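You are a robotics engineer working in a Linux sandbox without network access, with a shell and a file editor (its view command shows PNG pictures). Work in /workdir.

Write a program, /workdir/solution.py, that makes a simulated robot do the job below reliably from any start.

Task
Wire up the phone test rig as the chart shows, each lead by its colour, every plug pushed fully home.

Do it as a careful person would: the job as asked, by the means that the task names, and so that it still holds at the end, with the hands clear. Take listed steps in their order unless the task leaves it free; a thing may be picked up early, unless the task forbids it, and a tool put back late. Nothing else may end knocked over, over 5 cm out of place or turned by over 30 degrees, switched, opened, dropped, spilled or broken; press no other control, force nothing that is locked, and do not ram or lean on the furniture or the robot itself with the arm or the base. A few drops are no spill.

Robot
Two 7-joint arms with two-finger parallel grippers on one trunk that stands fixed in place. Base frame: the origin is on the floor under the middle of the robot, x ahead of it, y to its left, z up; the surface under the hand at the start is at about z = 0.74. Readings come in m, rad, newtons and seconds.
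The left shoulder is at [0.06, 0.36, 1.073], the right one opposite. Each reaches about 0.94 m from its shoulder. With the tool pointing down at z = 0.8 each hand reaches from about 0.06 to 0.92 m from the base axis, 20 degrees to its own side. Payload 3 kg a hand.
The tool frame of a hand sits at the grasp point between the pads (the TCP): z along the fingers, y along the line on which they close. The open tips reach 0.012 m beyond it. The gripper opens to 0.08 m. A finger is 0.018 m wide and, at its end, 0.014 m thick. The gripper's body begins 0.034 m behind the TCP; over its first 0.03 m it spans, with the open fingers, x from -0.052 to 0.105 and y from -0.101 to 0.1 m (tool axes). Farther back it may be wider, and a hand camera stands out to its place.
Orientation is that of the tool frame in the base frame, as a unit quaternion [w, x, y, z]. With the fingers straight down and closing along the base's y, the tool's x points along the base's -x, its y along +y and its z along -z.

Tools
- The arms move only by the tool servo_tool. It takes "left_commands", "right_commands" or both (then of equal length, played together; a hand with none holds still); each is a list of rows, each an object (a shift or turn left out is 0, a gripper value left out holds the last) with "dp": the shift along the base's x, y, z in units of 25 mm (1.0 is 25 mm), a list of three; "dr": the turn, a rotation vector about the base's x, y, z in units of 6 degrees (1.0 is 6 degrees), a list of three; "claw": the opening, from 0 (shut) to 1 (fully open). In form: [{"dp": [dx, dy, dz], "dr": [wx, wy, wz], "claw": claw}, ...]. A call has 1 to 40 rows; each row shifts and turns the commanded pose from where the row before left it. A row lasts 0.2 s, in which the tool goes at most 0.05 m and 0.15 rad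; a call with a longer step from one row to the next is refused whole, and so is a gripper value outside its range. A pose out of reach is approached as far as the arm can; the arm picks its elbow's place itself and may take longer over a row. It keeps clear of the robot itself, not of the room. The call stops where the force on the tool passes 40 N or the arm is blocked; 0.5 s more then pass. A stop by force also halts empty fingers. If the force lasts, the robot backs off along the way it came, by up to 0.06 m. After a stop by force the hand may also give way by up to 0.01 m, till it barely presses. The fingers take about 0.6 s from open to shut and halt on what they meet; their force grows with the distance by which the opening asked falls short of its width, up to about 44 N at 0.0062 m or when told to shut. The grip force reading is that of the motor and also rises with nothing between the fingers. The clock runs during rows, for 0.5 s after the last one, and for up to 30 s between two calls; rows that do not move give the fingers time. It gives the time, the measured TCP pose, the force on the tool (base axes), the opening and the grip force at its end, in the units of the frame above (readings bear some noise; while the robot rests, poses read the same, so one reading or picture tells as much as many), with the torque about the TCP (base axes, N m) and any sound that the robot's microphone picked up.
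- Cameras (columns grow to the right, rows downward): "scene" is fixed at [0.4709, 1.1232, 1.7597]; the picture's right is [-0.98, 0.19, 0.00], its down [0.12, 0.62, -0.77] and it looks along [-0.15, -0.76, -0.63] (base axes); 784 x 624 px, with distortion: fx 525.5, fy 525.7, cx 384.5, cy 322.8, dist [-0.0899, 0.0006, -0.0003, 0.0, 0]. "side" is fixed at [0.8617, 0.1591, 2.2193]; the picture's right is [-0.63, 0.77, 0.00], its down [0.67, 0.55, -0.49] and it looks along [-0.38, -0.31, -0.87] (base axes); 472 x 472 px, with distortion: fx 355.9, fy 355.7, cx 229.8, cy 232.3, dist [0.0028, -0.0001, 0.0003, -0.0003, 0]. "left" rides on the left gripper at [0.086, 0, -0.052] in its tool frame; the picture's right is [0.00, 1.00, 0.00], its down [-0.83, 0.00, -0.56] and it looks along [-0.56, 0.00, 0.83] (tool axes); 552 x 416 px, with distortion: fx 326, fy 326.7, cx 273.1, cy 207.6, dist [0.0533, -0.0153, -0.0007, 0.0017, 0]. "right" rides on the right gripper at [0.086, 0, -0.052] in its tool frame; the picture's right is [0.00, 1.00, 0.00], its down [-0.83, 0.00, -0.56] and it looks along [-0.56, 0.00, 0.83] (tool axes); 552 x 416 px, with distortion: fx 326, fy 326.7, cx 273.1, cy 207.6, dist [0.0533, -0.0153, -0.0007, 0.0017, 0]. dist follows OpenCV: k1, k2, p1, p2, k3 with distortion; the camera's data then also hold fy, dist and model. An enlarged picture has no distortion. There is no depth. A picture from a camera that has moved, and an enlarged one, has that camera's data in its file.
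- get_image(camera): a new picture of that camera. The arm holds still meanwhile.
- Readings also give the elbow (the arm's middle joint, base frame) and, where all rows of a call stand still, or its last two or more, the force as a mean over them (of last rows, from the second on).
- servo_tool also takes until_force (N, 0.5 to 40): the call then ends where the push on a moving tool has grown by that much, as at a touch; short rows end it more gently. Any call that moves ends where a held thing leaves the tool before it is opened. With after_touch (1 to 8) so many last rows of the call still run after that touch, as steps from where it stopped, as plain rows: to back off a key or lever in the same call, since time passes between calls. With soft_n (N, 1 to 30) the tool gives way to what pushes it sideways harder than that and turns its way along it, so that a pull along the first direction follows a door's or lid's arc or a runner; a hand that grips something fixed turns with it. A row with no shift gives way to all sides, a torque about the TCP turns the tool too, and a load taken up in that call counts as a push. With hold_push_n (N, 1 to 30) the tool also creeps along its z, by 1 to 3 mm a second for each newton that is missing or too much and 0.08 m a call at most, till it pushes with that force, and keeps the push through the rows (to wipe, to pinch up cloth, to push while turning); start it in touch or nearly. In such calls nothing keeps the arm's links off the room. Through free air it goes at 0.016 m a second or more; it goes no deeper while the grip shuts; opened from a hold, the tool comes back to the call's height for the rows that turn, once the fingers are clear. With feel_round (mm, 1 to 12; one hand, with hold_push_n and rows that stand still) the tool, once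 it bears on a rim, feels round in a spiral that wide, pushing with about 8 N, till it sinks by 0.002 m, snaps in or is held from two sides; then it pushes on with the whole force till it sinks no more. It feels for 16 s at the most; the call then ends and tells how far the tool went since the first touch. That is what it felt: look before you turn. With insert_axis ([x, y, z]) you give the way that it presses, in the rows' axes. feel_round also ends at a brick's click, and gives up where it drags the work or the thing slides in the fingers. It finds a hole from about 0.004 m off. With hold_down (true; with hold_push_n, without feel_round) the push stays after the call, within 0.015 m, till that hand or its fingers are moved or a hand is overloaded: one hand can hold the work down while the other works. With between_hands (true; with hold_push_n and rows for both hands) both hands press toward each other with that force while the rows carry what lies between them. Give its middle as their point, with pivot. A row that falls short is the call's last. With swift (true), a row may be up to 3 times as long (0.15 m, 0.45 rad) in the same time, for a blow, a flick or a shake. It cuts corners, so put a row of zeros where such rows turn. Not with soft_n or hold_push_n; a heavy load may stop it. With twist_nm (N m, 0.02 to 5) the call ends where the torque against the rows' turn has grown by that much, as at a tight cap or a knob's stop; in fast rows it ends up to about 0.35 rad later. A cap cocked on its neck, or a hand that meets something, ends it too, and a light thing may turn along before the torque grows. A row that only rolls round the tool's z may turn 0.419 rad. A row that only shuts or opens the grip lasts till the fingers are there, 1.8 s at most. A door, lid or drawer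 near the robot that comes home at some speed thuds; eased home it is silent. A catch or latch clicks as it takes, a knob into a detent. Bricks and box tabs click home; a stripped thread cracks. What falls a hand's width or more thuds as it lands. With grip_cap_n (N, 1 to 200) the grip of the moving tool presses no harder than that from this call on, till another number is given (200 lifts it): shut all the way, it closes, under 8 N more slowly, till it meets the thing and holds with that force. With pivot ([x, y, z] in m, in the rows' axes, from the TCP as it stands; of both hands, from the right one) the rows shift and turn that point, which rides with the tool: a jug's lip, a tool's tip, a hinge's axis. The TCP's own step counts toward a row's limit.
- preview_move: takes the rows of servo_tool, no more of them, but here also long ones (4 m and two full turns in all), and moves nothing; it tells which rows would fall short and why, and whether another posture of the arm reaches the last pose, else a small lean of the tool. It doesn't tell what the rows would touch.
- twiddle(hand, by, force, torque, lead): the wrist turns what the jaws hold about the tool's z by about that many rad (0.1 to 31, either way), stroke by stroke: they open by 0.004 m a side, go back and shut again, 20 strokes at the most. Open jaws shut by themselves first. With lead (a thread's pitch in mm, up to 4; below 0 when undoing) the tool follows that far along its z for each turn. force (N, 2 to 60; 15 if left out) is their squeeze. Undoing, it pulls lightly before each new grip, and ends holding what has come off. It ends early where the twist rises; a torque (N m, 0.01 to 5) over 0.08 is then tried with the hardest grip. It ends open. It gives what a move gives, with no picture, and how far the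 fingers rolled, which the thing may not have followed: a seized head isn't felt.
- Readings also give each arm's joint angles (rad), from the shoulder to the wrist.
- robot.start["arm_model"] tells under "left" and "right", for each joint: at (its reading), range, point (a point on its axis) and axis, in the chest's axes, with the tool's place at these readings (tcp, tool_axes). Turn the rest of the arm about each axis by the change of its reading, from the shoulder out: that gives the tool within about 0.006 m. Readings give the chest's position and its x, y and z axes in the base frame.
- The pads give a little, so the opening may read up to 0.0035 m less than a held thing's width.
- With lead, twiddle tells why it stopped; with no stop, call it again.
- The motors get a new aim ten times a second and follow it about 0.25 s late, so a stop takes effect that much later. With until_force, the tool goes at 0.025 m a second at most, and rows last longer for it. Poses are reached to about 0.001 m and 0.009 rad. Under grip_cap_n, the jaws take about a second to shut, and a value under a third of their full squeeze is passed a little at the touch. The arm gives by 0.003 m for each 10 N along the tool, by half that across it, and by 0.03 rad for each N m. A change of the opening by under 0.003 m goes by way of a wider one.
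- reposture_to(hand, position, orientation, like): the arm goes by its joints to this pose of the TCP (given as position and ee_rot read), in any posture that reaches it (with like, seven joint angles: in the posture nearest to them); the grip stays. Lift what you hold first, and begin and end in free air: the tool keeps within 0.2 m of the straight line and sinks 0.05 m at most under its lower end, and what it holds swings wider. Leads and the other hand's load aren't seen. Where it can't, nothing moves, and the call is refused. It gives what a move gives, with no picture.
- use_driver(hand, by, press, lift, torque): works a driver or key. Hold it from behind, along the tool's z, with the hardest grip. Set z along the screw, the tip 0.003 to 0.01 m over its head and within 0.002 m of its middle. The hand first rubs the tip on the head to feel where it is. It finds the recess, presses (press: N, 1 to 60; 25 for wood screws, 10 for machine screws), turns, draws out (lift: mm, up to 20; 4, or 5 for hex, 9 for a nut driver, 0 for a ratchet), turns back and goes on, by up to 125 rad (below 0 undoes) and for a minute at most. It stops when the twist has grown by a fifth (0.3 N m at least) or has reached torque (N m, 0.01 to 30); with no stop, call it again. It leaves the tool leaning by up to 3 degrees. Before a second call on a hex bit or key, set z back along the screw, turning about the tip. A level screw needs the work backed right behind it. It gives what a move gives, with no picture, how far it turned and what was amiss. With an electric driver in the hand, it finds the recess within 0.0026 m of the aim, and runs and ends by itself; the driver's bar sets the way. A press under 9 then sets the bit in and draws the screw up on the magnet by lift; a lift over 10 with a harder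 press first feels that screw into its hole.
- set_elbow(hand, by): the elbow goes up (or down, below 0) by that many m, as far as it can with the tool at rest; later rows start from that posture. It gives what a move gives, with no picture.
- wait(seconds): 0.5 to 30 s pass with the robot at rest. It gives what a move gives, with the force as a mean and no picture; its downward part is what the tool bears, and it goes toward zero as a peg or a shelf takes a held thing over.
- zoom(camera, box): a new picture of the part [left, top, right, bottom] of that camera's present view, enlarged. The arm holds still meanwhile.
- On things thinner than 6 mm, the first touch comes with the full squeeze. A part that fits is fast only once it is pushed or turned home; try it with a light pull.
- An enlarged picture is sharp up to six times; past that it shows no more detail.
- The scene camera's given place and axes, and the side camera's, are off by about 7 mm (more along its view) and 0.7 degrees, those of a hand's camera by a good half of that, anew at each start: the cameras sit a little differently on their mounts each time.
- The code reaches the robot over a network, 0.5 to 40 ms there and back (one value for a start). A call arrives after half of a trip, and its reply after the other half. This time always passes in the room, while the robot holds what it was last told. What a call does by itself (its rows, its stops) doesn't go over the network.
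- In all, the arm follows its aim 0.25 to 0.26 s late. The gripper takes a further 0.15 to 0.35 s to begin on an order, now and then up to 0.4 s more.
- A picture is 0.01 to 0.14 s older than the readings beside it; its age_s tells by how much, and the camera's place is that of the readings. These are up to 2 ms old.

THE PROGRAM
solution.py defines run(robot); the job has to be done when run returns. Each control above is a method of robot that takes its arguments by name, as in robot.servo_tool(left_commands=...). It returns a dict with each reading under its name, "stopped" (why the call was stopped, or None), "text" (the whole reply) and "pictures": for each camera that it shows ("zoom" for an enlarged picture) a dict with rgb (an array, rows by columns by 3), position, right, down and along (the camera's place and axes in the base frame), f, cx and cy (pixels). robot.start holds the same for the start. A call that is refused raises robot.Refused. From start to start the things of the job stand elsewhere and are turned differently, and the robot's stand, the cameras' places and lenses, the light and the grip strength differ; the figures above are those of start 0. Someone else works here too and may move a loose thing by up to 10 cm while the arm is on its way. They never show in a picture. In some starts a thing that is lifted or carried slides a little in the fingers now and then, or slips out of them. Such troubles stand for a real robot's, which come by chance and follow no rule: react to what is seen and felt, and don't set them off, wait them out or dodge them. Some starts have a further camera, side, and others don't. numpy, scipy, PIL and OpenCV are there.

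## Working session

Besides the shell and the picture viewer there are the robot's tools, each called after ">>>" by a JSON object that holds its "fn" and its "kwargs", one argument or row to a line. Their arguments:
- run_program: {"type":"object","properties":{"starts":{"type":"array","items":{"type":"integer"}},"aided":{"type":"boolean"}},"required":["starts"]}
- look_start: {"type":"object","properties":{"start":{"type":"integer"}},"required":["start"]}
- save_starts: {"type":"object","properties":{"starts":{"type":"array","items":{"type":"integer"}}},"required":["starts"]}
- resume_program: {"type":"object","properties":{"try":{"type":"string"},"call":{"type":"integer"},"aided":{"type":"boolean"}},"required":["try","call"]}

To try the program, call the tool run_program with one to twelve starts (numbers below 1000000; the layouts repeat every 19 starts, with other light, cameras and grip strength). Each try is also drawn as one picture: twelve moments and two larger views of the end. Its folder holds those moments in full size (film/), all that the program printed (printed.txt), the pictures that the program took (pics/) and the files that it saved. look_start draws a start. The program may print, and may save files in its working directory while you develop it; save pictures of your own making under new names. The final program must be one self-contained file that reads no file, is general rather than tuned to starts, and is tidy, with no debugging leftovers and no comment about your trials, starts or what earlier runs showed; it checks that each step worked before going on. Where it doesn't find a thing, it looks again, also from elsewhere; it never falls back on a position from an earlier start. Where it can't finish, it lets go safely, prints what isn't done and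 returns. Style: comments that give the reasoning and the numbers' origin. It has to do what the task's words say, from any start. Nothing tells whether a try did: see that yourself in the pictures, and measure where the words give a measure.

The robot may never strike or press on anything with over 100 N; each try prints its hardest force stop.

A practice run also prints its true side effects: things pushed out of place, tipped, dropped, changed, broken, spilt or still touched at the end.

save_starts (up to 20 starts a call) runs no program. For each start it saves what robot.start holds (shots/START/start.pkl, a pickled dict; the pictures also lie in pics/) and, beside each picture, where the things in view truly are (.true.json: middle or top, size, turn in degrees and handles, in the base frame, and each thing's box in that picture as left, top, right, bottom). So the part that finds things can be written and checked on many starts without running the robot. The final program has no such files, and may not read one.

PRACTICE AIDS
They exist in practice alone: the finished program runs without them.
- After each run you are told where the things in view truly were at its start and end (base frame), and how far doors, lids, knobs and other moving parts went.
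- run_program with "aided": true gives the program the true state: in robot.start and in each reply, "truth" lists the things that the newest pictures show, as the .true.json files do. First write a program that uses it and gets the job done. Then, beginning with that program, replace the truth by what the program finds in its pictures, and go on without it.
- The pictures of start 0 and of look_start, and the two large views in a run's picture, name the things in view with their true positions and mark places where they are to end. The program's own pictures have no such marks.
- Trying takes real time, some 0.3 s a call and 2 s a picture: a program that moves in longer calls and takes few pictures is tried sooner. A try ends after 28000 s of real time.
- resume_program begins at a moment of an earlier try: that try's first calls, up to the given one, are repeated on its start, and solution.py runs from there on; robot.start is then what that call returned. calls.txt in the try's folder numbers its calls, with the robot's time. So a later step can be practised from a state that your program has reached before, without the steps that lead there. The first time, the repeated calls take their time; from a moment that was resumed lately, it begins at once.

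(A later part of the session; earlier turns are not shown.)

View /workdir/v/a.png

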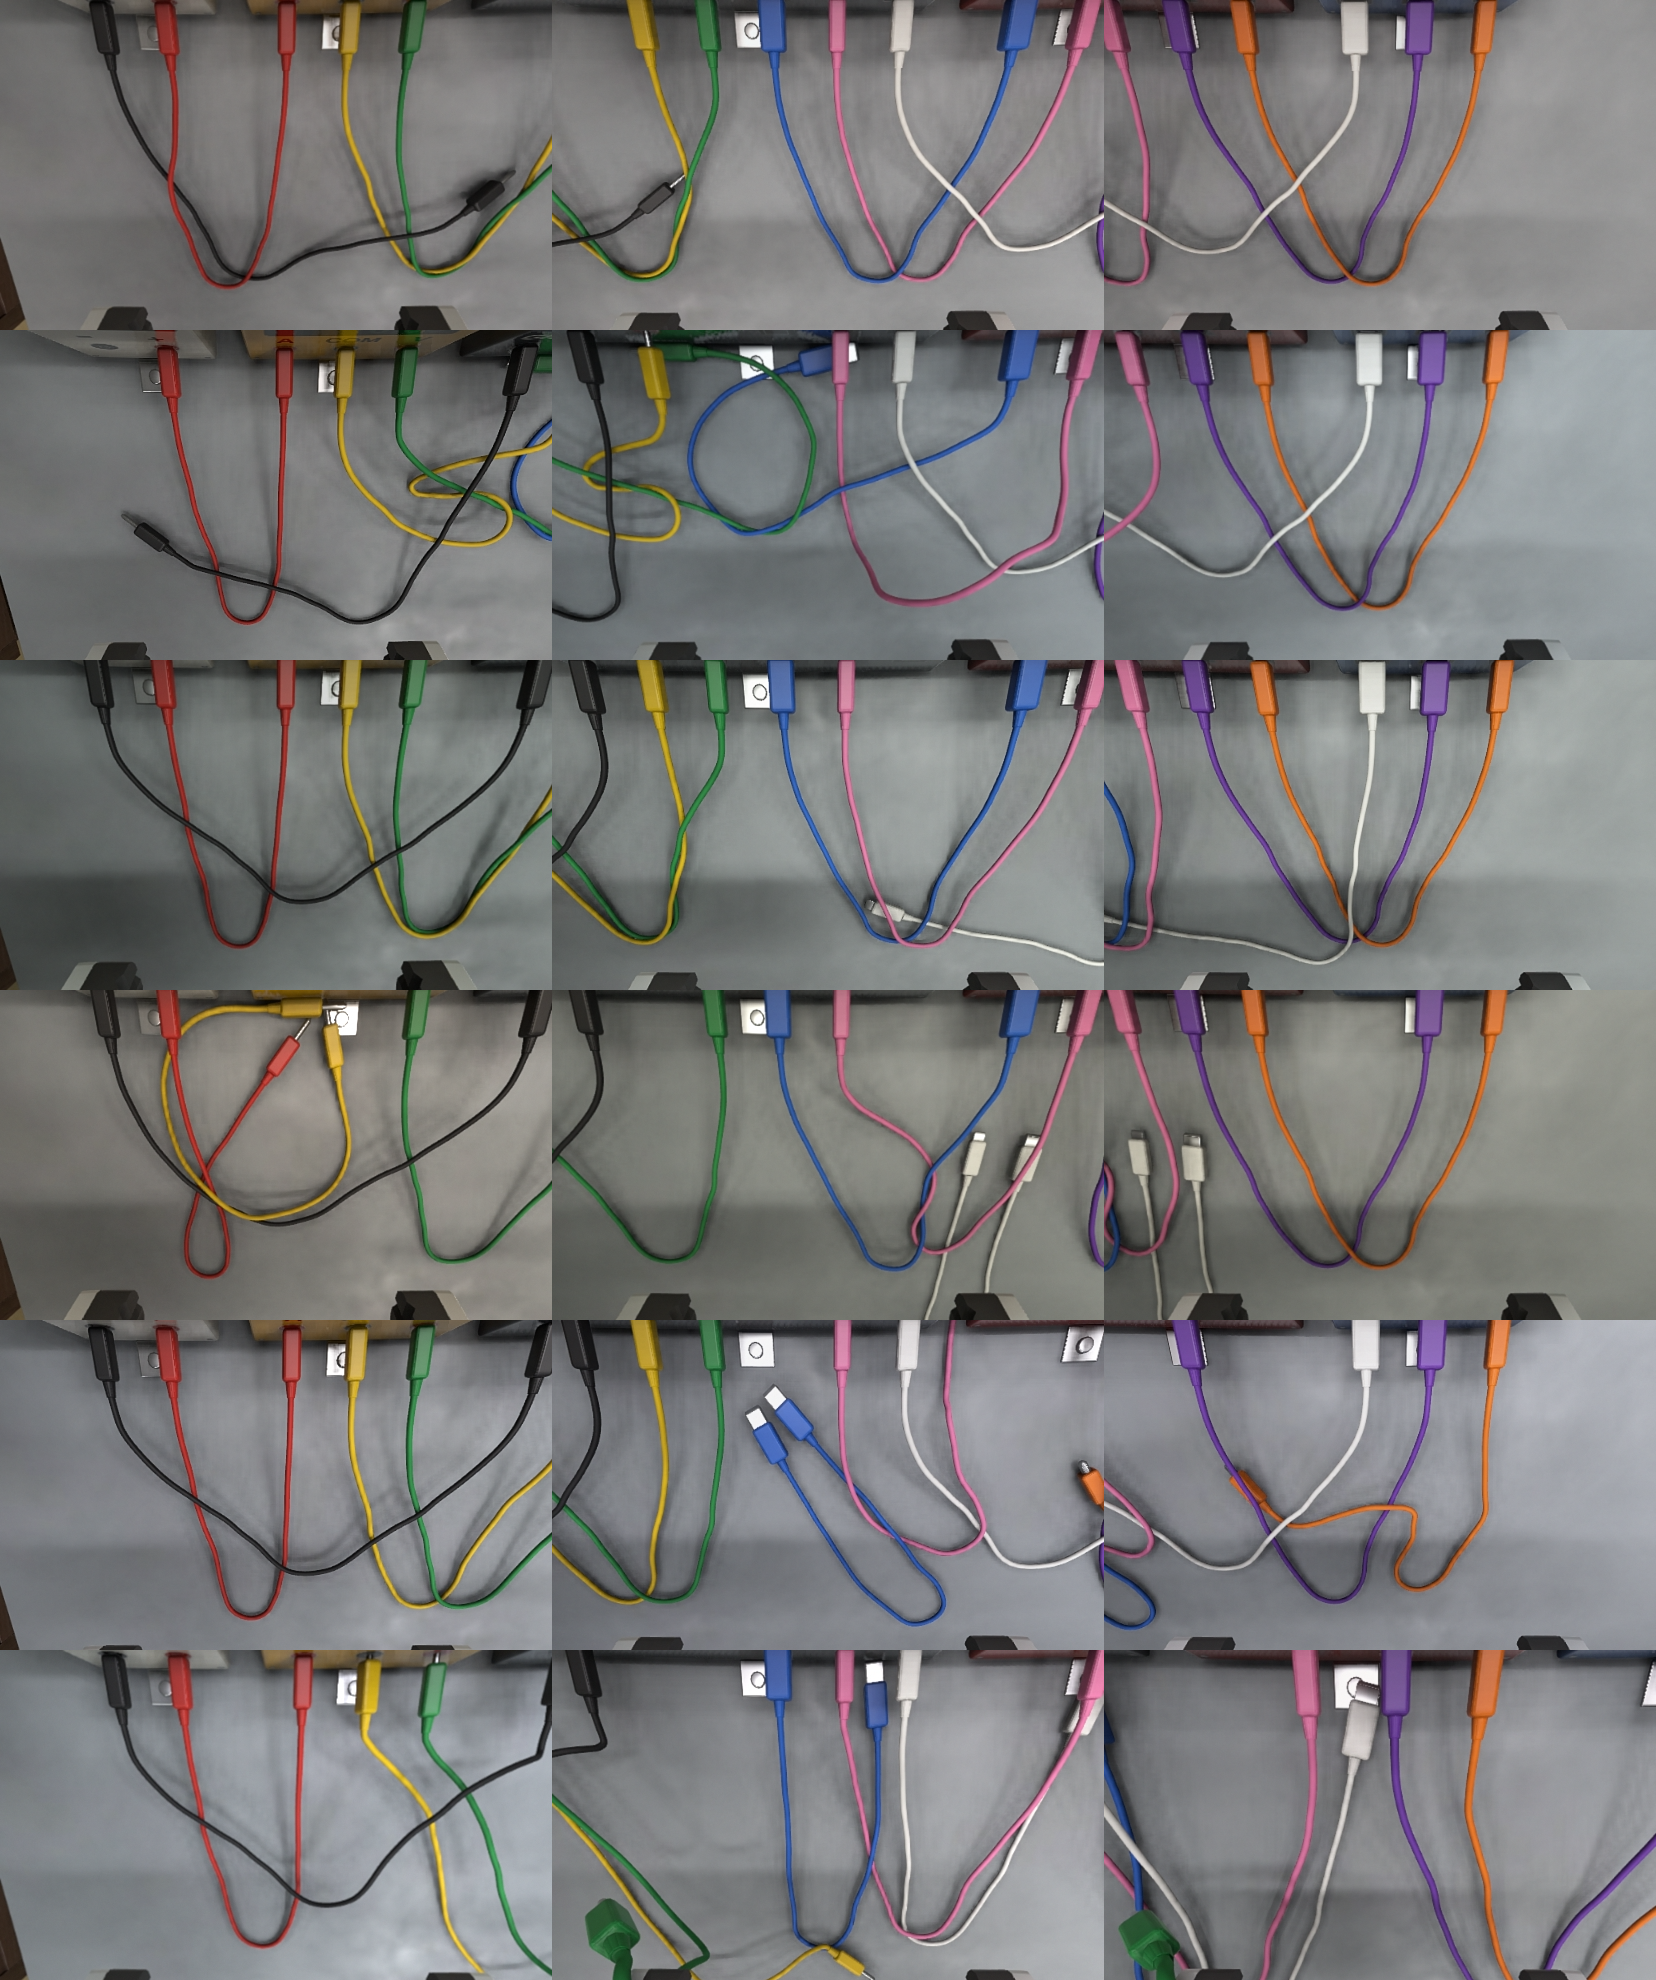

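```bash
cd /workdir && wc -l src/*.py && cat src/a_model.py src/b_view.py
```

```text
  146 src/a_model.py
  178 src/b_view.py
  140 src/c_arms.py
  144 src/d_find.py
   90 src/e_grip.py
  180 src/g_job.py
  878 total
"""Wire up the phone test rig as its chart shows.

The two hand cameras are first calibrated on the rig's own sockets. Then, plug by plug: one hand
finds the plug from above and picks it up, the other hand's camera measures from the side how it
sits in the fingers, and the plug is felt into its socket until it snaps home.

Places are in the bench frame (metres): the origin lies on the bench under the leftmost socket, x
points into the instruments, y to the left and z up. Loose plugs therefore have x < 0.
"""
from collections import namedtuple
from itertools import product

import cv2
import numpy as np
from scipy.optimize import least_squares
from scipy.spatial.transform import Rotation
import pickle  #DBG
LOG = []  #DBG
def log(*a):  #DBG
    if not LOG: LOG.append(open('log.txt', 'w'))  #DBG
    print(*[np.round(v, 4).tolist() if isinstance(v, (np.ndarray, float)) else v for v in a], file=LOG[0], flush=True)  #DBG

# ---------------------------------------------------------------------------------------------
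# The equipment. Sizes are the parts' own, measured in calibrated close-up pictures.
# ---------------------------------------------------------------------------------------------

BENCH_Z = 0.74          # the bench top in the base frame, as the robot's data sheet gives it
SOCKET_PITCH = 0.038
SOCKET_Z = 0.036
BOX_MARGIN = 0.025      # a case reaches this far beyond its outer sockets
BOX_DEPTH = 0.15

# Name, height, distance from the previous socket to its first one, and its sockets.
INSTRUMENTS = [
    ("SUPPLY", 0.102, 0.0, [("-", "banana"), ("+", "banana")]),
    ("METER", 0.093, 0.073, [("A", "banana"), ("COM", "banana"), ("V", "banana")]),
    ("FIXTURE", 0.070, 0.072, [("GND", "banana"), ("BATT", "banana"), ("TEST", "banana"),
                               ("UART", "uart"), ("AUDIO", "audio"), ("USB", "usb-c")]),
    ("PROGRAMMER", 0.070, 0.068, [("UART", "uart"), ("AUDIO", "audio"), ("USB", "usb-c"),
                                  ("12V", "barrel")]),
    ("HUB", 0.070, 0.065, [("1", "usb-a"), ("2", "usb-a"), ("12V", "barrel")]),
]

# Width and height of the moulded body, length of the metal tip, and the half sizes of the inner
# outline printed round the socket (one number for a circle).
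Kind = namedtuple("Kind", "width height tip outline")
KINDS = {
    "banana": Kind(0.011, 0.011, 0.016, (0.0029,)),
    "audio": Kind(0.010, 0.010, 0.014, (0.0027,)),
    "barrel": Kind(0.011, 0.011, 0.0095, (0.0037,)),
    "uart": Kind(0.015, 0.012, 0.013, (0.0068, 0.005)),
    "usb-c": Kind(0.012, 0.007, 0.0065, (0.0052, 0.0024)),
    "usb-a": Kind(0.016, 0.008, 0.010, (0.007, 0.0032)),
}
BODY_LENGTH = 0.028     # of every plug
BOOT_LENGTH = 0.009     # the tapered strain relief behind the body
CABLE_RADIUS = 0.002

# Hue (degrees) and saturation of the coloured leads once the grey bench is balanced to neutral.
HUES = {"pink": (337, 0.40), "red": (2, 0.62), "orange": (23, 0.70), "yellow": (45, 0.70),
        "green": (132, 0.52), "blue": (220, 0.65), "purple": (268, 0.48)}
COLOURS = list(HUES) + ["black", "white"]

Socket = namedtuple("Socket", "name kind place")


def lay_out_rig():
    """The sockets from left to right, and each instrument's case as (low corner, high corner)."""
    sockets, cases, y = [], {}, 0.0
    for box, height, gap, ports in INSTRUMENTS:
        first = y - gap
        for i, (label, kind) in enumerate(ports):
            y = first - i * SOCKET_PITCH
            sockets.append(Socket(f"{box} {label}", kind, np.array([0.0, y, SOCKET_Z])))
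        cases[box] = (np.array([0.0, y - BOX_MARGIN, 0.0]),
                      np.array([BOX_DEPTH, first + BOX_MARGIN, height]))
    return sockets, cases


SOCKETS, CASES = lay_out_rig()
X, Y, Z = np.eye(3)


class Trouble(Exception):
    """A step did not work; the message says what was seen or felt."""


# ---------------------------------------------------------------------------------------------
# Poses
# ---------------------------------------------------------------------------------------------

class Pose:
    """A rigid placement: position p and rotation matrix r."""

    def __init__(self, p=(0, 0, 0), r=np.eye(3)):
        self.p, self.r = np.array(p, float), np.array(r, float)

    def __matmul__(self, other):
        return Pose(self.apply(other.p), self.r @ other.r)

    def apply(self, points):
        return np.asarray(points) @ self.r.T + self.p

    def inverse(self):
        return Pose(-self.r.T @ self.p, self.r.T)

    def shifted(self, by):
        return Pose(self.p + by, self.r)

    def turn_to(self, other):
        return Rotation.from_matrix(other.r @ self.r.T).as_rotvec()

    def toward(self, other, share):
        return Pose(self.p + share * (other.p - self.p), turned(share * self.turn_to(other)) @ self.r)

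    @property
    def heading(self):
        return np.arctan2(self.r[1, 0], self.r[0, 0])


def turned(rotation_vector):
    return Rotation.from_rotvec(rotation_vector).as_matrix()


def unit(v):
    return v / np.linalg.norm(v, axis=-1, keepdims=True)


def wrap(angle):
    return (angle + np.pi) % (2 * np.pi) - np.pi


def camera_behind(heading, tilt):
    """Fingers down but for `tilt` toward `heading`; the camera trails and looks that way."""
    return turned(heading * Z) @ turned(-tilt * Y) @ np.diag([-1.0, 1.0, -1.0])


def camera_ahead(heading, tilt):
    """The same with the hand turned round, so that the tilt lifts the camera over the cases."""
    return camera_behind(heading + np.pi, -tilt)


def ramp(value, low, high):
    return np.clip((value - low) / (high - low), 0, 1)


# ---------------------------------------------------------------------------------------------
# Pictures
# ---------------------------------------------------------------------------------------------

def stated_camera_pose(picture):
    axes = np.column_stack([picture[k] for k in ("right", "down", "along")])
    return Pose(picture["position"], Rotation.from_matrix(axes).as_matrix())


class View:
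    """A picture, white-balanced, with its camera's pose."""

    def __init__(self, picture, pose, cast=(1, 1, 1)):
        self.picture, self.pose = picture, pose
        self.rgb = picture["rgb"].astype(np.float32) / np.float32(cast)

    def project(self, points):
        c = (np.asarray(points) - self.pose.p) @ self.pose.r
        depth = np.maximum(c[..., 2], 1e-4)
        # The lens model folds back far outside the picture, so such points are held at its rim.
        x, y = np.clip(c[..., 0] / depth, -1.3, 1.3), np.clip(c[..., 1] / depth, -1.3, 1.3)
        data = self.picture
        k1, k2, p1, p2, k3 = data.get("dist", np.zeros(5))
        rr = x * x + y * y
        gain = 1 + rr * (k1 + rr * (k2 + rr * k3))
        u = x * gain + 2 * p1 * x * y + p2 * (rr + 2 * x * x)
        v = y * gain + 2 * p2 * x * y + p1 * (rr + 2 * y * y)
        return np.stack([data["f"] * u + data["cx"], data.get("fy", data["f"]) * v + data["cy"]], -1)

    def shows(self, points, border=0):
        pixels, size = self.project(points), np.array(self.rgb.shape[1::-1])
        return ((pixels >= border) & (pixels <= size - 1 - border)).all(-1)

    def sample(self, image, points, outside=cv2.BORDER_REPLICATE):
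        """The values of `image` (sized like the picture) at a 2-D array of points."""
        pixels = self.project(points).astype(np.float32)
        return cv2.remap(image, pixels[..., 0], pixels[..., 1], cv2.INTER_LINEAR, borderMode=outside)


def blurred(image, sigma):
    return cv2.GaussianBlur(image, (0, 0), sigma)


def hue_match(rgb, colour):
    """0..1: how fully a pixel is covered by this coloured lead."""
    hue, saturation = HUES[colour]
    hsv = cv2.cvtColor(np.maximum(rgb, 1e-3).astype(np.float32), cv2.COLOR_RGB2HSV)
    off = np.abs((hsv[..., 0] - hue + 180) % 360 - 180)
    # The closest hues are 21 degrees apart; a half-covered pixel has half the saturation.
    return ramp(-off, -14, -8) * ramp(hsv[..., 1] / saturation, 0.25, 0.75) * ramp(hsv[..., 2], 12, 25)


def colour_cast(picture):
    """The tint of the light and the camera, read off the grey that fills most of a bench view."""
    rgb = picture["rgb"].reshape(-1, 3).astype(np.float32) + 1
    grey = rgb[(rgb.min(1) > 0.72 * rgb.max(1)) & (rgb.max(1) > 50) & (rgb.max(1) < 220)]
    return np.median(grey / grey.mean(1, keepdims=True), 0)


def grid(origin, row_step, column_step, rows, columns):
    return (np.asarray(origin) + np.arange(rows)[:, None, None] * row_step
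            + np.arange(columns)[None, :, None] * column_step)


# ---------------------------------------------------------------------------------------------
# Finding the rig, and calibrating the cameras on it
# ---------------------------------------------------------------------------------------------

def rough_rig_place(views):
    """The bench frame to about a centimetre, from the three coloured cases in base-frame views."""
    places = grid([0.5, -0.1, BENCH_Z], 0.006 * X, 0.006 * Y, 75, 140).reshape(-1, 1, 3)
    scores = []
    for box, colour in (("METER", "yellow"), ("PROGRAMMER", "red"), ("HUB", "blue")):
        low, high = CASES[box]
        across = np.linspace(low[1] + 0.008, high[1] - 0.008, 9)
        inside = [(x, y, z) for y in across
                  for x, z in ((0.005, high[2]), (0.04, high[2]), (0, 0.008), (0, 0.02))]
        outside = [(x, y, 0) for y in across for x in (-0.008, -0.02)]
        outside += [(0, y, z) for y in (low[1] - 0.008, high[1] + 0.008) for z in (0.02, 0.04, 0.06)]
        best = 0
        for view in views:
            match = hue_match(view.rgb, colour).astype(np.float32)
            on, off = (view.sample(match, places + np.array(points), cv2.BORDER_CONSTANT).mean(1)
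                       for points in (inside, outside))
            best = np.maximum(best, on - off)
        scores.append(best)
    total = np.sum(scores, 0)
    if total.max() < 1.0:       # less than two of the three cases fit
        raise Trouble("the instruments were not found")
    log('rough', places[total.argmax(), 0], np.array(scores)[:, total.argmax()])  #DBG
    return Pose(places[total.argmax(), 0])


FACE_STEP = 0.00025     # metres per pixel of a squared-up front panel


def line_strength(image):
    """Strong on thin lines and on edges alike, as an outline is one or the other by its case."""
    return blurred(np.abs(blurred(image, 1.2) - blurred(image, 3.5)), 1.5)


def socket_template(kind):
    """The two outlines printed round a socket: 15.5 mm across if round, else 21 x 15.5 mm."""
    z, y = np.abs(np.mgrid[-40:41, -52:53]) * FACE_STEP
    inner = KINDS[kind].outline
    if len(inner) == 1:
        gaps = [np.hypot(y, z) - radius for radius in (inner[0], 0.0077)]
    else:
        gaps = [np.maximum(y - a, z - b) for a, b in (inner, (0.0105, 0.0077))]
    return sum(np.exp(-0.5 * (gap / 0.0009) ** 2) for gap in gaps).astype(np.float32)


def peak(score):
    """Row and column of the highest value, to a fraction of a pixel; None if it is at the rim."""
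    i, j = np.unravel_index(score.argmax(), score.shape)
    if not (0 < i < score.shape[0] - 1 and 0 < j < score.shape[1] - 1):
        return None
    return np.array([k + 0.5 * (a - c) / min(a - 2 * b + c, -1e-9)
                     for k, (a, b, c) in ((i, score[i - 1:i + 2, j]), (j, score[i, j - 1:j + 2]))])


def find_sockets(view, reach):
    """(socket, pixel) for the sockets that the view shows within `reach` of where they should be."""
    grey, margin, found = np.log(view.rgb.mean(2) + 20), int(reach / FACE_STEP), []
    for socket in SOCKETS:
        if not view.shows(socket.place, 20) or unit(socket.place - view.pose.p)[0] < 0.45:
            continue
        template = socket_template(socket.kind)
        rows, columns = np.array(template.shape) + 2 * margin
        corner = socket.place + FACE_STEP * (rows // 2 * Z + columns // 2 * Y)
        panel = view.sample(grey, grid(corner, -FACE_STEP * Z, -FACE_STEP * Y, rows, columns))
        score = cv2.matchTemplate(line_strength(panel), template, cv2.TM_CCOEFF_NORMED)
        at = peak(score)
        if at is not None and score.max() > 0.3:
            down, right = (at - margin) * FACE_STEP
            found.append((socket, view.project(socket.place - down * Z - right * Y)))
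    return found


def calibrate(shots, bench):
    """Fit the bench frame and each camera's mounting error to pictures of the sockets.

    `shots` maps each hand to its pictures. Returns the frame, the errors and the mean miss.
    """
    def unpack(v):
        frame = Pose(bench.p + v[:3], turned(v[3] * Z))
        return frame, {hand: Pose(e[:3], turned(e[3:])) for hand, e in zip(shots, v[4:].reshape(-1, 6))}

    views = [(hand, stated_camera_pose(picture), View(picture, None))
             for hand in shots for picture in shots[hand]]

    def place_views(v):
        frame, errors = unpack(v)
        for hand, stated, view in views:
            view.pose = frame.inverse() @ stated @ errors[hand]

    def misses(v):
        place_views(v)
        return np.concatenate([((view.project(places) - pixels) / view.picture["f"]
                                * np.linalg.norm(places - view.pose.p, axis=1)[:, None]).ravel()
                               for view, places, pixels in seen])

    # The data sheet's mounting errors (4 mm, 0.4 degrees) serve as a weak prior.
    spread = np.array([1, 1, 0.002, 0.1] + len(shots) * (3 * [0.004] + 3 * [0.007]))
    v = np.zeros(len(spread))
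    for reach, noise in ((0.014, 0.001), (0.006, 0.0003), (0.003, 0.00015)):
        place_views(v)
        seen = [(view, np.array([s.place for s, _ in found]), np.array([p for _, p in found]))
                for _, _, view in views if (found := find_sockets(view, reach))]
        if len(seen) < 0.7 * len(views):
            raise Trouble("too few sockets were seen to calibrate the cameras")
        fit = least_squares(lambda u: np.r_[misses(u) / noise, u / spread], v, loss="cauchy", x_scale=0.001)
        v = fit.x
        log('calib', [len(s[1]) for s in seen], np.median(np.abs(misses(v))) * 1e3, v * 1e3)  #DBG
    calibrate.fit, calibrate.seen, calibrate.miss = fit, seen, misses(v)  #DBG
    return *unpack(v), np.median(np.abs(misses(v)))
```

```bash
cd /workdir && cat src/c_arms.py src/d_find.py
```

```text
# ---------------------------------------------------------------------------------------------
# The arms and their cameras
# ---------------------------------------------------------------------------------------------

HANDS = ("left", "right")
SIDE = {"left": 1, "right": -1}
OTHER = {"left": "right", "right": "left"}
CAMERA_PLACE = np.array([0.086, 0.0, -0.052])   # in the tool frame, from the data sheet
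CAMERA_LEAN = np.radians(34)                    # of its line of sight toward the fingers
FULL_OPENING = 0.08


def camera_at(place, rotation):
    """The tool pose that puts the hand's camera at `place`."""
    return Pose(place - rotation @ CAMERA_PLACE, rotation)


def looking_at(target, distance, heading, dip, lift=0.0):
    """A camera-behind pose that sees `target` from `dip` above it, `lift` off the picture's middle."""
    sight = turned(heading * Z) @ turned(dip * Y) @ X
    return camera_at(target - distance * sight,
                     camera_behind(heading, np.pi / 2 - dip - CAMERA_LEAN - lift))


class Arms:
    """Moves both hands and takes their pictures, all in the bench frame."""

    def __init__(self, robot):
        self.robot, self.reading = robot, robot.start
        self.frame = Pose()
        self.mount_errors = {hand: Pose() for hand in HANDS}
        self.casts = {hand: np.ones(3) for hand in HANDS}
        # Rows are relative to the pose last commanded, so that is kept (in the base frame).
        self.aims = {hand: self.pose(hand) for hand in HANDS}
        self.sounds = []

    def pose(self, hand):
        w, x, y, z = self.reading[hand + "_ee_rot"]
        rotation = Rotation.from_quat([x, y, z, w]).as_matrix()
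        return self.frame.inverse() @ Pose(self.reading[hand + "_position"], rotation)

    def width(self, hand):
        return self.reading[hand + "_width"]

    def force(self, hand):
        return np.array(self.reading[hand + "_contact_force"]) @ self.frame.r

    def servo(self, rows, **options):
        """Play rows for one or both hands. Returns why the robot stopped early, or None."""
        count = max(map(len, rows.values()))
        for first in range(0, count, 40):
            self.reading = self.robot.servo_tool(
                **{hand + "_commands": (own + [{}] * count)[:count][first:first + 40]
                   for hand, own in rows.items()}, **options)
            self.sounds += str(self.reading.get("heard") or "").replace(",", " ").split()
            self.calls += 1  #DBG
            for hand in rows: log('   .', self.calls, self.reading['time'], hand[0], self.pose(hand).p, 'e', ((self.frame @ self.pose(hand)).p - self.aims[hand].p).round(4) * 1e3, 'F', self.force(hand).round(1), 'w', self.width(hand), 'q', np.round(self.reading[hand + '_joint angles'], 1), self.reading.get('heard') or '', (self.reading['stopped'] or '')[:150])  #DBG
            if self.reading["stopped"] or "hold_push_n" in options:
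                self.aims.update({hand: self.frame @ self.pose(hand) for hand in rows})
                return self.reading["stopped"]
        return None
    calls, frame_known, tag = 0, None, ''  #DBG

    def move(self, paths, pace=0.045, openings=None, **options):
        """Take the named hands through their lists of poses in step, at most `pace` m a row."""
        rows = {hand: [] for hand in paths}
        for hand in paths:
            # About half of the servo's error outlasts a move; that half is made up for in the next.
            self.aims[hand] = self.aims[hand].toward(self.frame @ self.pose(hand), 0.5)
        for poses in zip(*paths.values()):
            steps = {}
            for hand, pose in zip(paths, poses):
                start, self.aims[hand] = self.aims[hand], self.frame @ pose
                steps[hand] = self.aims[hand].p - start.p, start.turn_to(self.aims[hand])
            needed = max(max(np.linalg.norm(shift) / pace, np.linalg.norm(turn) / 0.14)
                         for shift, turn in steps.values())
            middles = np.arange(int(needed) + 3) + 0.5
            speeds = np.minimum(2, np.minimum(middles, middles[::-1]))      # ease in and out
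            for hand, (shift, turn) in steps.items():
                rows[hand] += [{"dp": list(share * shift / 0.025), "dr": list(share * np.degrees(turn) / 6)}
                               for share in speeds / speeds.sum()]
        for hand, opening in (openings or {}).items():
            rows[hand][0]["claw"] = opening / FULL_OPENING
        return self.servo(rows, **options)

    def settle(self, hand, pose, tolerance=0.0008):
        for _ in range(3):
            if np.linalg.norm(self.pose(hand).p - pose.p) < tolerance:
                break
            self.move({hand: [pose]})

    def set_fingers(self, hand, opening):
        # The gripper begins up to 0.75 s late and needs up to 0.6 s.
        self.servo({hand: [{"claw": opening / FULL_OPENING}, {}, {}]})

    def picture(self, hand, box=None):
        self.calls += 1  #DBG
        if self.frame_known is None: log('SHOT')  #DBG
        if box is None:
            return self.robot.get_image(camera=hand)["pictures"][hand]
        return self.robot.zoom(camera=hand, box=box)["pictures"]["zoom"]

    def camera_pose(self, hand, picture):
        return self.frame.inverse() @ stated_camera_pose(picture) @ self.mount_errors[hand]

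    def look(self, hand, target=None, zoom=1):
        """A view from the hand's camera: the whole picture, or the part round `target` enlarged."""
        box = None
        if target is not None:
            whole = View(self.robot.start["pictures"][hand], self.pose(hand) @ self.mounts[hand])
            size = np.array(whole.rgb.shape[1::-1])
            corner = np.clip(whole.project(target) - size / zoom / 2, 0, size - size / zoom)
            box = [int(v) for v in (*corner, *(corner + size / zoom))]
        picture = self.picture(hand, box)
        view = View(picture, self.camera_pose(hand, picture), self.casts[hand])
        view.name = '%03d_%s' % (self.calls, hand if box is None else 'zoom')  #DBG
        log('VIEW', view.name, hand, np.r_[view.pose.p, Rotation.from_matrix(view.pose.r).as_rotvec(), self.casts[hand]].round(6).tolist(), np.r_[self.pose(OTHER[hand]).p, Rotation.from_matrix(self.pose(OTHER[hand]).r).as_rotvec(), self.pose(hand).p, Rotation.from_matrix(self.pose(hand).r).as_rotvec()].round(6).tolist(), self.tag)  #DBG
        return view

    def find_rig(self):
        """Find the instruments, then calibrate both cameras on their sockets."""
        pictures = self.robot.start["pictures"]
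        stated = {hand: self.pose(hand).inverse() @ stated_camera_pose(pictures[hand]) for hand in HANDS}
        self.frame = rough_rig_place([View(pictures[hand], stated_camera_pose(pictures[hand]),
                                           colour_cast(pictures[hand])) for hand in HANDS])
        # Far, near, steep and slanting views keep the twelve mounting errors apart.
        shots = {hand: [] for hand in HANDS}
        for distance, *angles in ((0.36, 0, 35, 0), (0.22, 35, 37, 0), (0.20, 0, 55, 10),
                                  (0.21, 0, 33, 0), (0.22, -35, 37, 0)):
            self.move({hand: [looking_at([0, y, SOCKET_Z], distance, *np.radians(angles))]
                       for hand, y in zip(HANDS, (-0.13, -0.62))})
            for hand in HANDS:
                shots[hand].append(self.picture(hand))
        self.frame, self.mount_errors, miss = calibrate(shots, self.frame)
        self.frame_known = True  #DBG
        log('FRAME', self.frame.p, self.frame.heading, miss * 1e3)  #DBG
        self.mounts = {hand: stated[hand] @ self.mount_errors[hand] for hand in HANDS}
        self.casts = {hand: np.median([colour_cast(p) for p in shots[hand]], 0) for hand in HANDS}


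# ---------------------------------------------------------------------------------------------
# Finding leads on the bench
# ---------------------------------------------------------------------------------------------

Plug = namedtuple("Plug", "place heading kind")     # place: the middle of its body, (x, y)
PLUG_LEVEL = 0.005      # a lying plug's middle is 3.5 to 6 mm above the bench
BENCH_EDGE = (-0.325, 0.125)    # 1 cm inside its near edge and its left edge
BRACKETS = [np.array([-0.011, (low[1] + high[1]) / 2]) for low, high in CASES.values()]


def search(score, guess, reach, counts, rounds=4):
    """Coarse-to-fine grid search round `guess`; `score` rates an array of trials."""
    reach, counts = np.array(reach, float), np.array(counts)
    for _ in range(rounds):
        trials = guess + np.array(list(product(*map(np.linspace, -reach, reach, counts))))
        scores = score(trials)
        guess, reach, counts = trials[scores.argmax()], 2 * reach / (counts - 1), np.full(len(counts), 5)
    return guess, scores.max()


def placed(trials, points):
    """The plane `points` as each (x, y, angle) trial moves them: trials x points x 2."""
    x, y, angle = np.atleast_2d(trials).T[..., None]
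    c, s = np.cos(angle), np.sin(angle)
    return np.stack([x + c * points[:, 0] - s * points[:, 1], y + s * points[:, 0] + c * points[:, 1]], -1)


def patch(u_range, v_range, steps, mirrored=False):
    """Points that evenly fill a rectangle, and its mirror image about the u axis if asked."""
    u, v = (np.linspace(a, b, max(2, round((b - a) / step) + 1))
            for (a, b), step in zip((u_range, v_range), steps))
    return np.array(list(product(u, np.r_[v, -v] if mirrored else v)))


def plug_zones(kind, colour=None):
    """Seen from above, a plug shows its colour on its flanks and tail, and not round them."""
    half, end, r = KINDS[kind].width / 2, BODY_LENGTH / 2, CABLE_RADIUS
    flanks = patch((0.001 - end, end - 0.001), (r + 0.001, half - 0.0005), (0.002, 0.001), mirrored=True)
    rim = patch((-end, end + 0.004), (half + 0.001, half + 0.003), (0.003, 0.001), mirrored=True)
    shoulders = patch((-end - 0.007, -end - 0.001), (r + 0.0015, half + 0.001), (0.0015, 0.0015), mirrored=True)
    tail = patch((-end - BOOT_LENGTH - 0.005, -end), (-0.0008, 0.0008), (0.002, 0.002))
    clear = end + KINDS[kind].tip * (colour == "white")     # bright metal passes for white
    tip = patch((clear + 0.002, clear + 0.012), (-0.0004, 0.0004), (0.002, 0.002))
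    return flanks, rim, shoulders, tail, tip


class BenchMap:
    """One view squared up on the bench, with a 0..1 map of where each colour of lead lies."""

    def __init__(self, view, tool, opening, centre, reach, step):
        self.view, self.step = view, step
        self.corner = np.array([min(centre[0] + reach, 0.0), centre[1] + reach])
        rows = int((self.corner[0] - max(centre[0] - reach, BENCH_EDGE[0])) / step)
        points = grid([*self.corner, PLUG_LEVEL], -step * X, -step * Y, rows, int(2 * reach / step))
        self.points = points[..., :2]
        self.seen = (view.shows(points) & (points[..., 1] < BENCH_EDGE[1])
                     & ~self.behind_fingers(points, tool, opening))
        self.rgb = rgb = view.sample(view.rgb, points)
        plain = ramp((rgb.min(2) + 8) / (rgb.max(2) + 8), 0.68, 0.8)
        grey, bare = rgb.mean(2), self.seen & (plain > 0.9)
        bare &= np.abs(grey / self.bench_light(grey, bare) - 1) < 0.15
        shade = grey / self.bench_light(grey, bare)
        self.cover = {colour: hue_match(rgb, colour) for colour in HUES}
        # Black plastic shows under half the bench's brightness and shadows about three quarters;
        # white plastic shows at least a quarter more. So do the cases' metal brackets.
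        self.metal = np.any([(np.abs(self.points - place) < 0.0135).all(-1) for place in BRACKETS], 0)
        self.cover["black"] = plain * ramp(-shade, -0.76, -0.56) * ~self.metal
        self.cover["white"] = plain * ramp(shade, 1.08, 1.24) * ~self.metal
        self.dark_lines = ramp(blurred(shade, 0.0025 / self.step) - blurred(shade, 0.0005 / self.step), -0.2, 0.2).astype(np.float32)
        self.cover = {colour: (cover * self.seen).astype(np.float32) for colour, cover in self.cover.items()}

    def behind_fingers(self, points, tool, opening):
        eye = tool.inverse().apply(self.view.pose.p)
        rays = tool.inverse().apply(points) - eye
        hidden = False
        for face in (0.011, -0.013):        # the fingers' near and far faces, with some room to spare
            hits = eye + rays * ((face - eye[0]) / np.minimum(rays[..., :1], -1e-6))
            hidden |= (hits[..., 2] < 0.014) & (np.abs(hits[..., 1]) > opening / 2 - 0.005)
        return hidden

    def bench_light(self, grey, bare):
        """The bench's own brightness: a median over 6 cm, too wide for a lead to sway it."""
        size = tuple(int(n * self.step / 0.004) for n in grey.shape[::-1])
        weight, total = (cv2.resize(image.astype(np.float32), size, interpolation=cv2.INTER_AREA)
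                         for image in (bare, bare * grey))
        nearby = blurred(total, 4) / (blurred(weight, 4) + 1e-9)
        coarse = cv2.medianBlur(np.clip(total + (1 - weight) * nearby, 1, 255).astype(np.uint8), 15)
        return cv2.resize(blurred(coarse.astype(np.float32), 1.5), grey.shape[::-1])

    def at(self, image, places):
        pixels = ((self.corner - places) / self.step).astype(np.float32)
        return cv2.remap(image, pixels[..., 1], pixels[..., 0], cv2.INTER_LINEAR)

    def footprint(self, image, height):
        """Seen at a slant a body looks wider; keep only what both its top and its foot cover."""
        slant = (self.points - self.view.pose.p[:2]) / (self.view.pose.p[2] - PLUG_LEVEL)
        return np.minimum(*(self.at(image, self.points + (level - PLUG_LEVEL) * slant)
                            for level in (0.002, height - 0.002)))

    def plugs(self, colour, kinds):
        """The plugs of this colour, best match first, each with its score (about 0.9 at best)."""
        own = blurred(self.cover[colour], 0.0005 / self.step)
        # What lies under another lead may or may not be this one.
        others = np.max([self.cover[other] for other in HUES if other != colour], 0)
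        maybe = np.maximum(own, 0.5 * others)
        sure, solid = (self.footprint(image, KINDS[kinds[0]].height) for image in (own, maybe))
        # Soft shadows pass for black, but they make neither a thin dark tail nor a thin bright tip.
        thin = 2 * self.dark_lines - 0.8 if colour == "black" else maybe
        # Blurred by 3 mm a cable alone stays near 0.5, while a plug's body comes close to 1.
        thick = np.minimum(blurred(sure, 0.003 / self.step) + 0.25, blurred(solid, 0.003 / self.step))
        found = []
        for _ in range(8):
            if thick.max() < 0.55:
                break
            seed = self.points[np.unravel_index(thick.argmax(), thick.shape)]
            thick[np.linalg.norm(self.points - seed, axis=-1) < 0.009] = 0
            score, plug = max((self.fit_plug(solid, thin, seed, kind, colour) for kind in kinds), key=lambda f: f[0])
            shown = self.at(sure, placed([*plug.place, plug.heading], plug_zones(plug.kind)[0])).mean()
            if score > 0.45 and shown > 0.3 and not any(overlap(plug, other) for _, other in found):
                found.append((score, plug))
                offsets = (self.points - plug.place) @ turned(plug.heading * Z)[:2, :2]
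                thick[(np.abs(offsets) < (0.024, KINDS[plug.kind].width / 2 + 0.002)).all(-1)] = 0
        return sorted(found, key=lambda f: -f[0])

    def fit_plug(self, solid, outline, seed, kind, colour):
        flanks, rim, shoulders, tail, tip = plug_zones(kind, colour)
        around = np.vstack([flanks, rim, shoulders])
        weights = np.concatenate([np.full(len(zone), weight / len(zone))
                                  for zone, weight in ((flanks, 1), (rim, -0.6), (shoulders, -0.4))])

        def score(trials):
            return (self.at(solid, placed(trials, around)) @ weights
                    + 0.3 * (self.at(outline, placed(trials, tail)).mean(1) - 1)
                    - 0.25 * self.at(outline, placed(trials, tip)).mean(1))

        rough, _ = search(score, np.array([*seed, 0]), (0.009, 0.009, np.pi), (7, 7, 25), rounds=1)
        fit, best = max((search(score, rough + (0, 0, flip), (0.005, 0.005, 0.25), (9, 9, 7), rounds=3)
                         for flip in (0, np.pi)), key=lambda f: f[1])
        return float(best), Plug(fit[:2], wrap(fit[2]), kind)


def overlap(a, b):
    along, across = np.abs((a.place - b.place) @ turned(b.heading * Z)[:2, :2])
    return along < 0.022 and across < 0.008
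```

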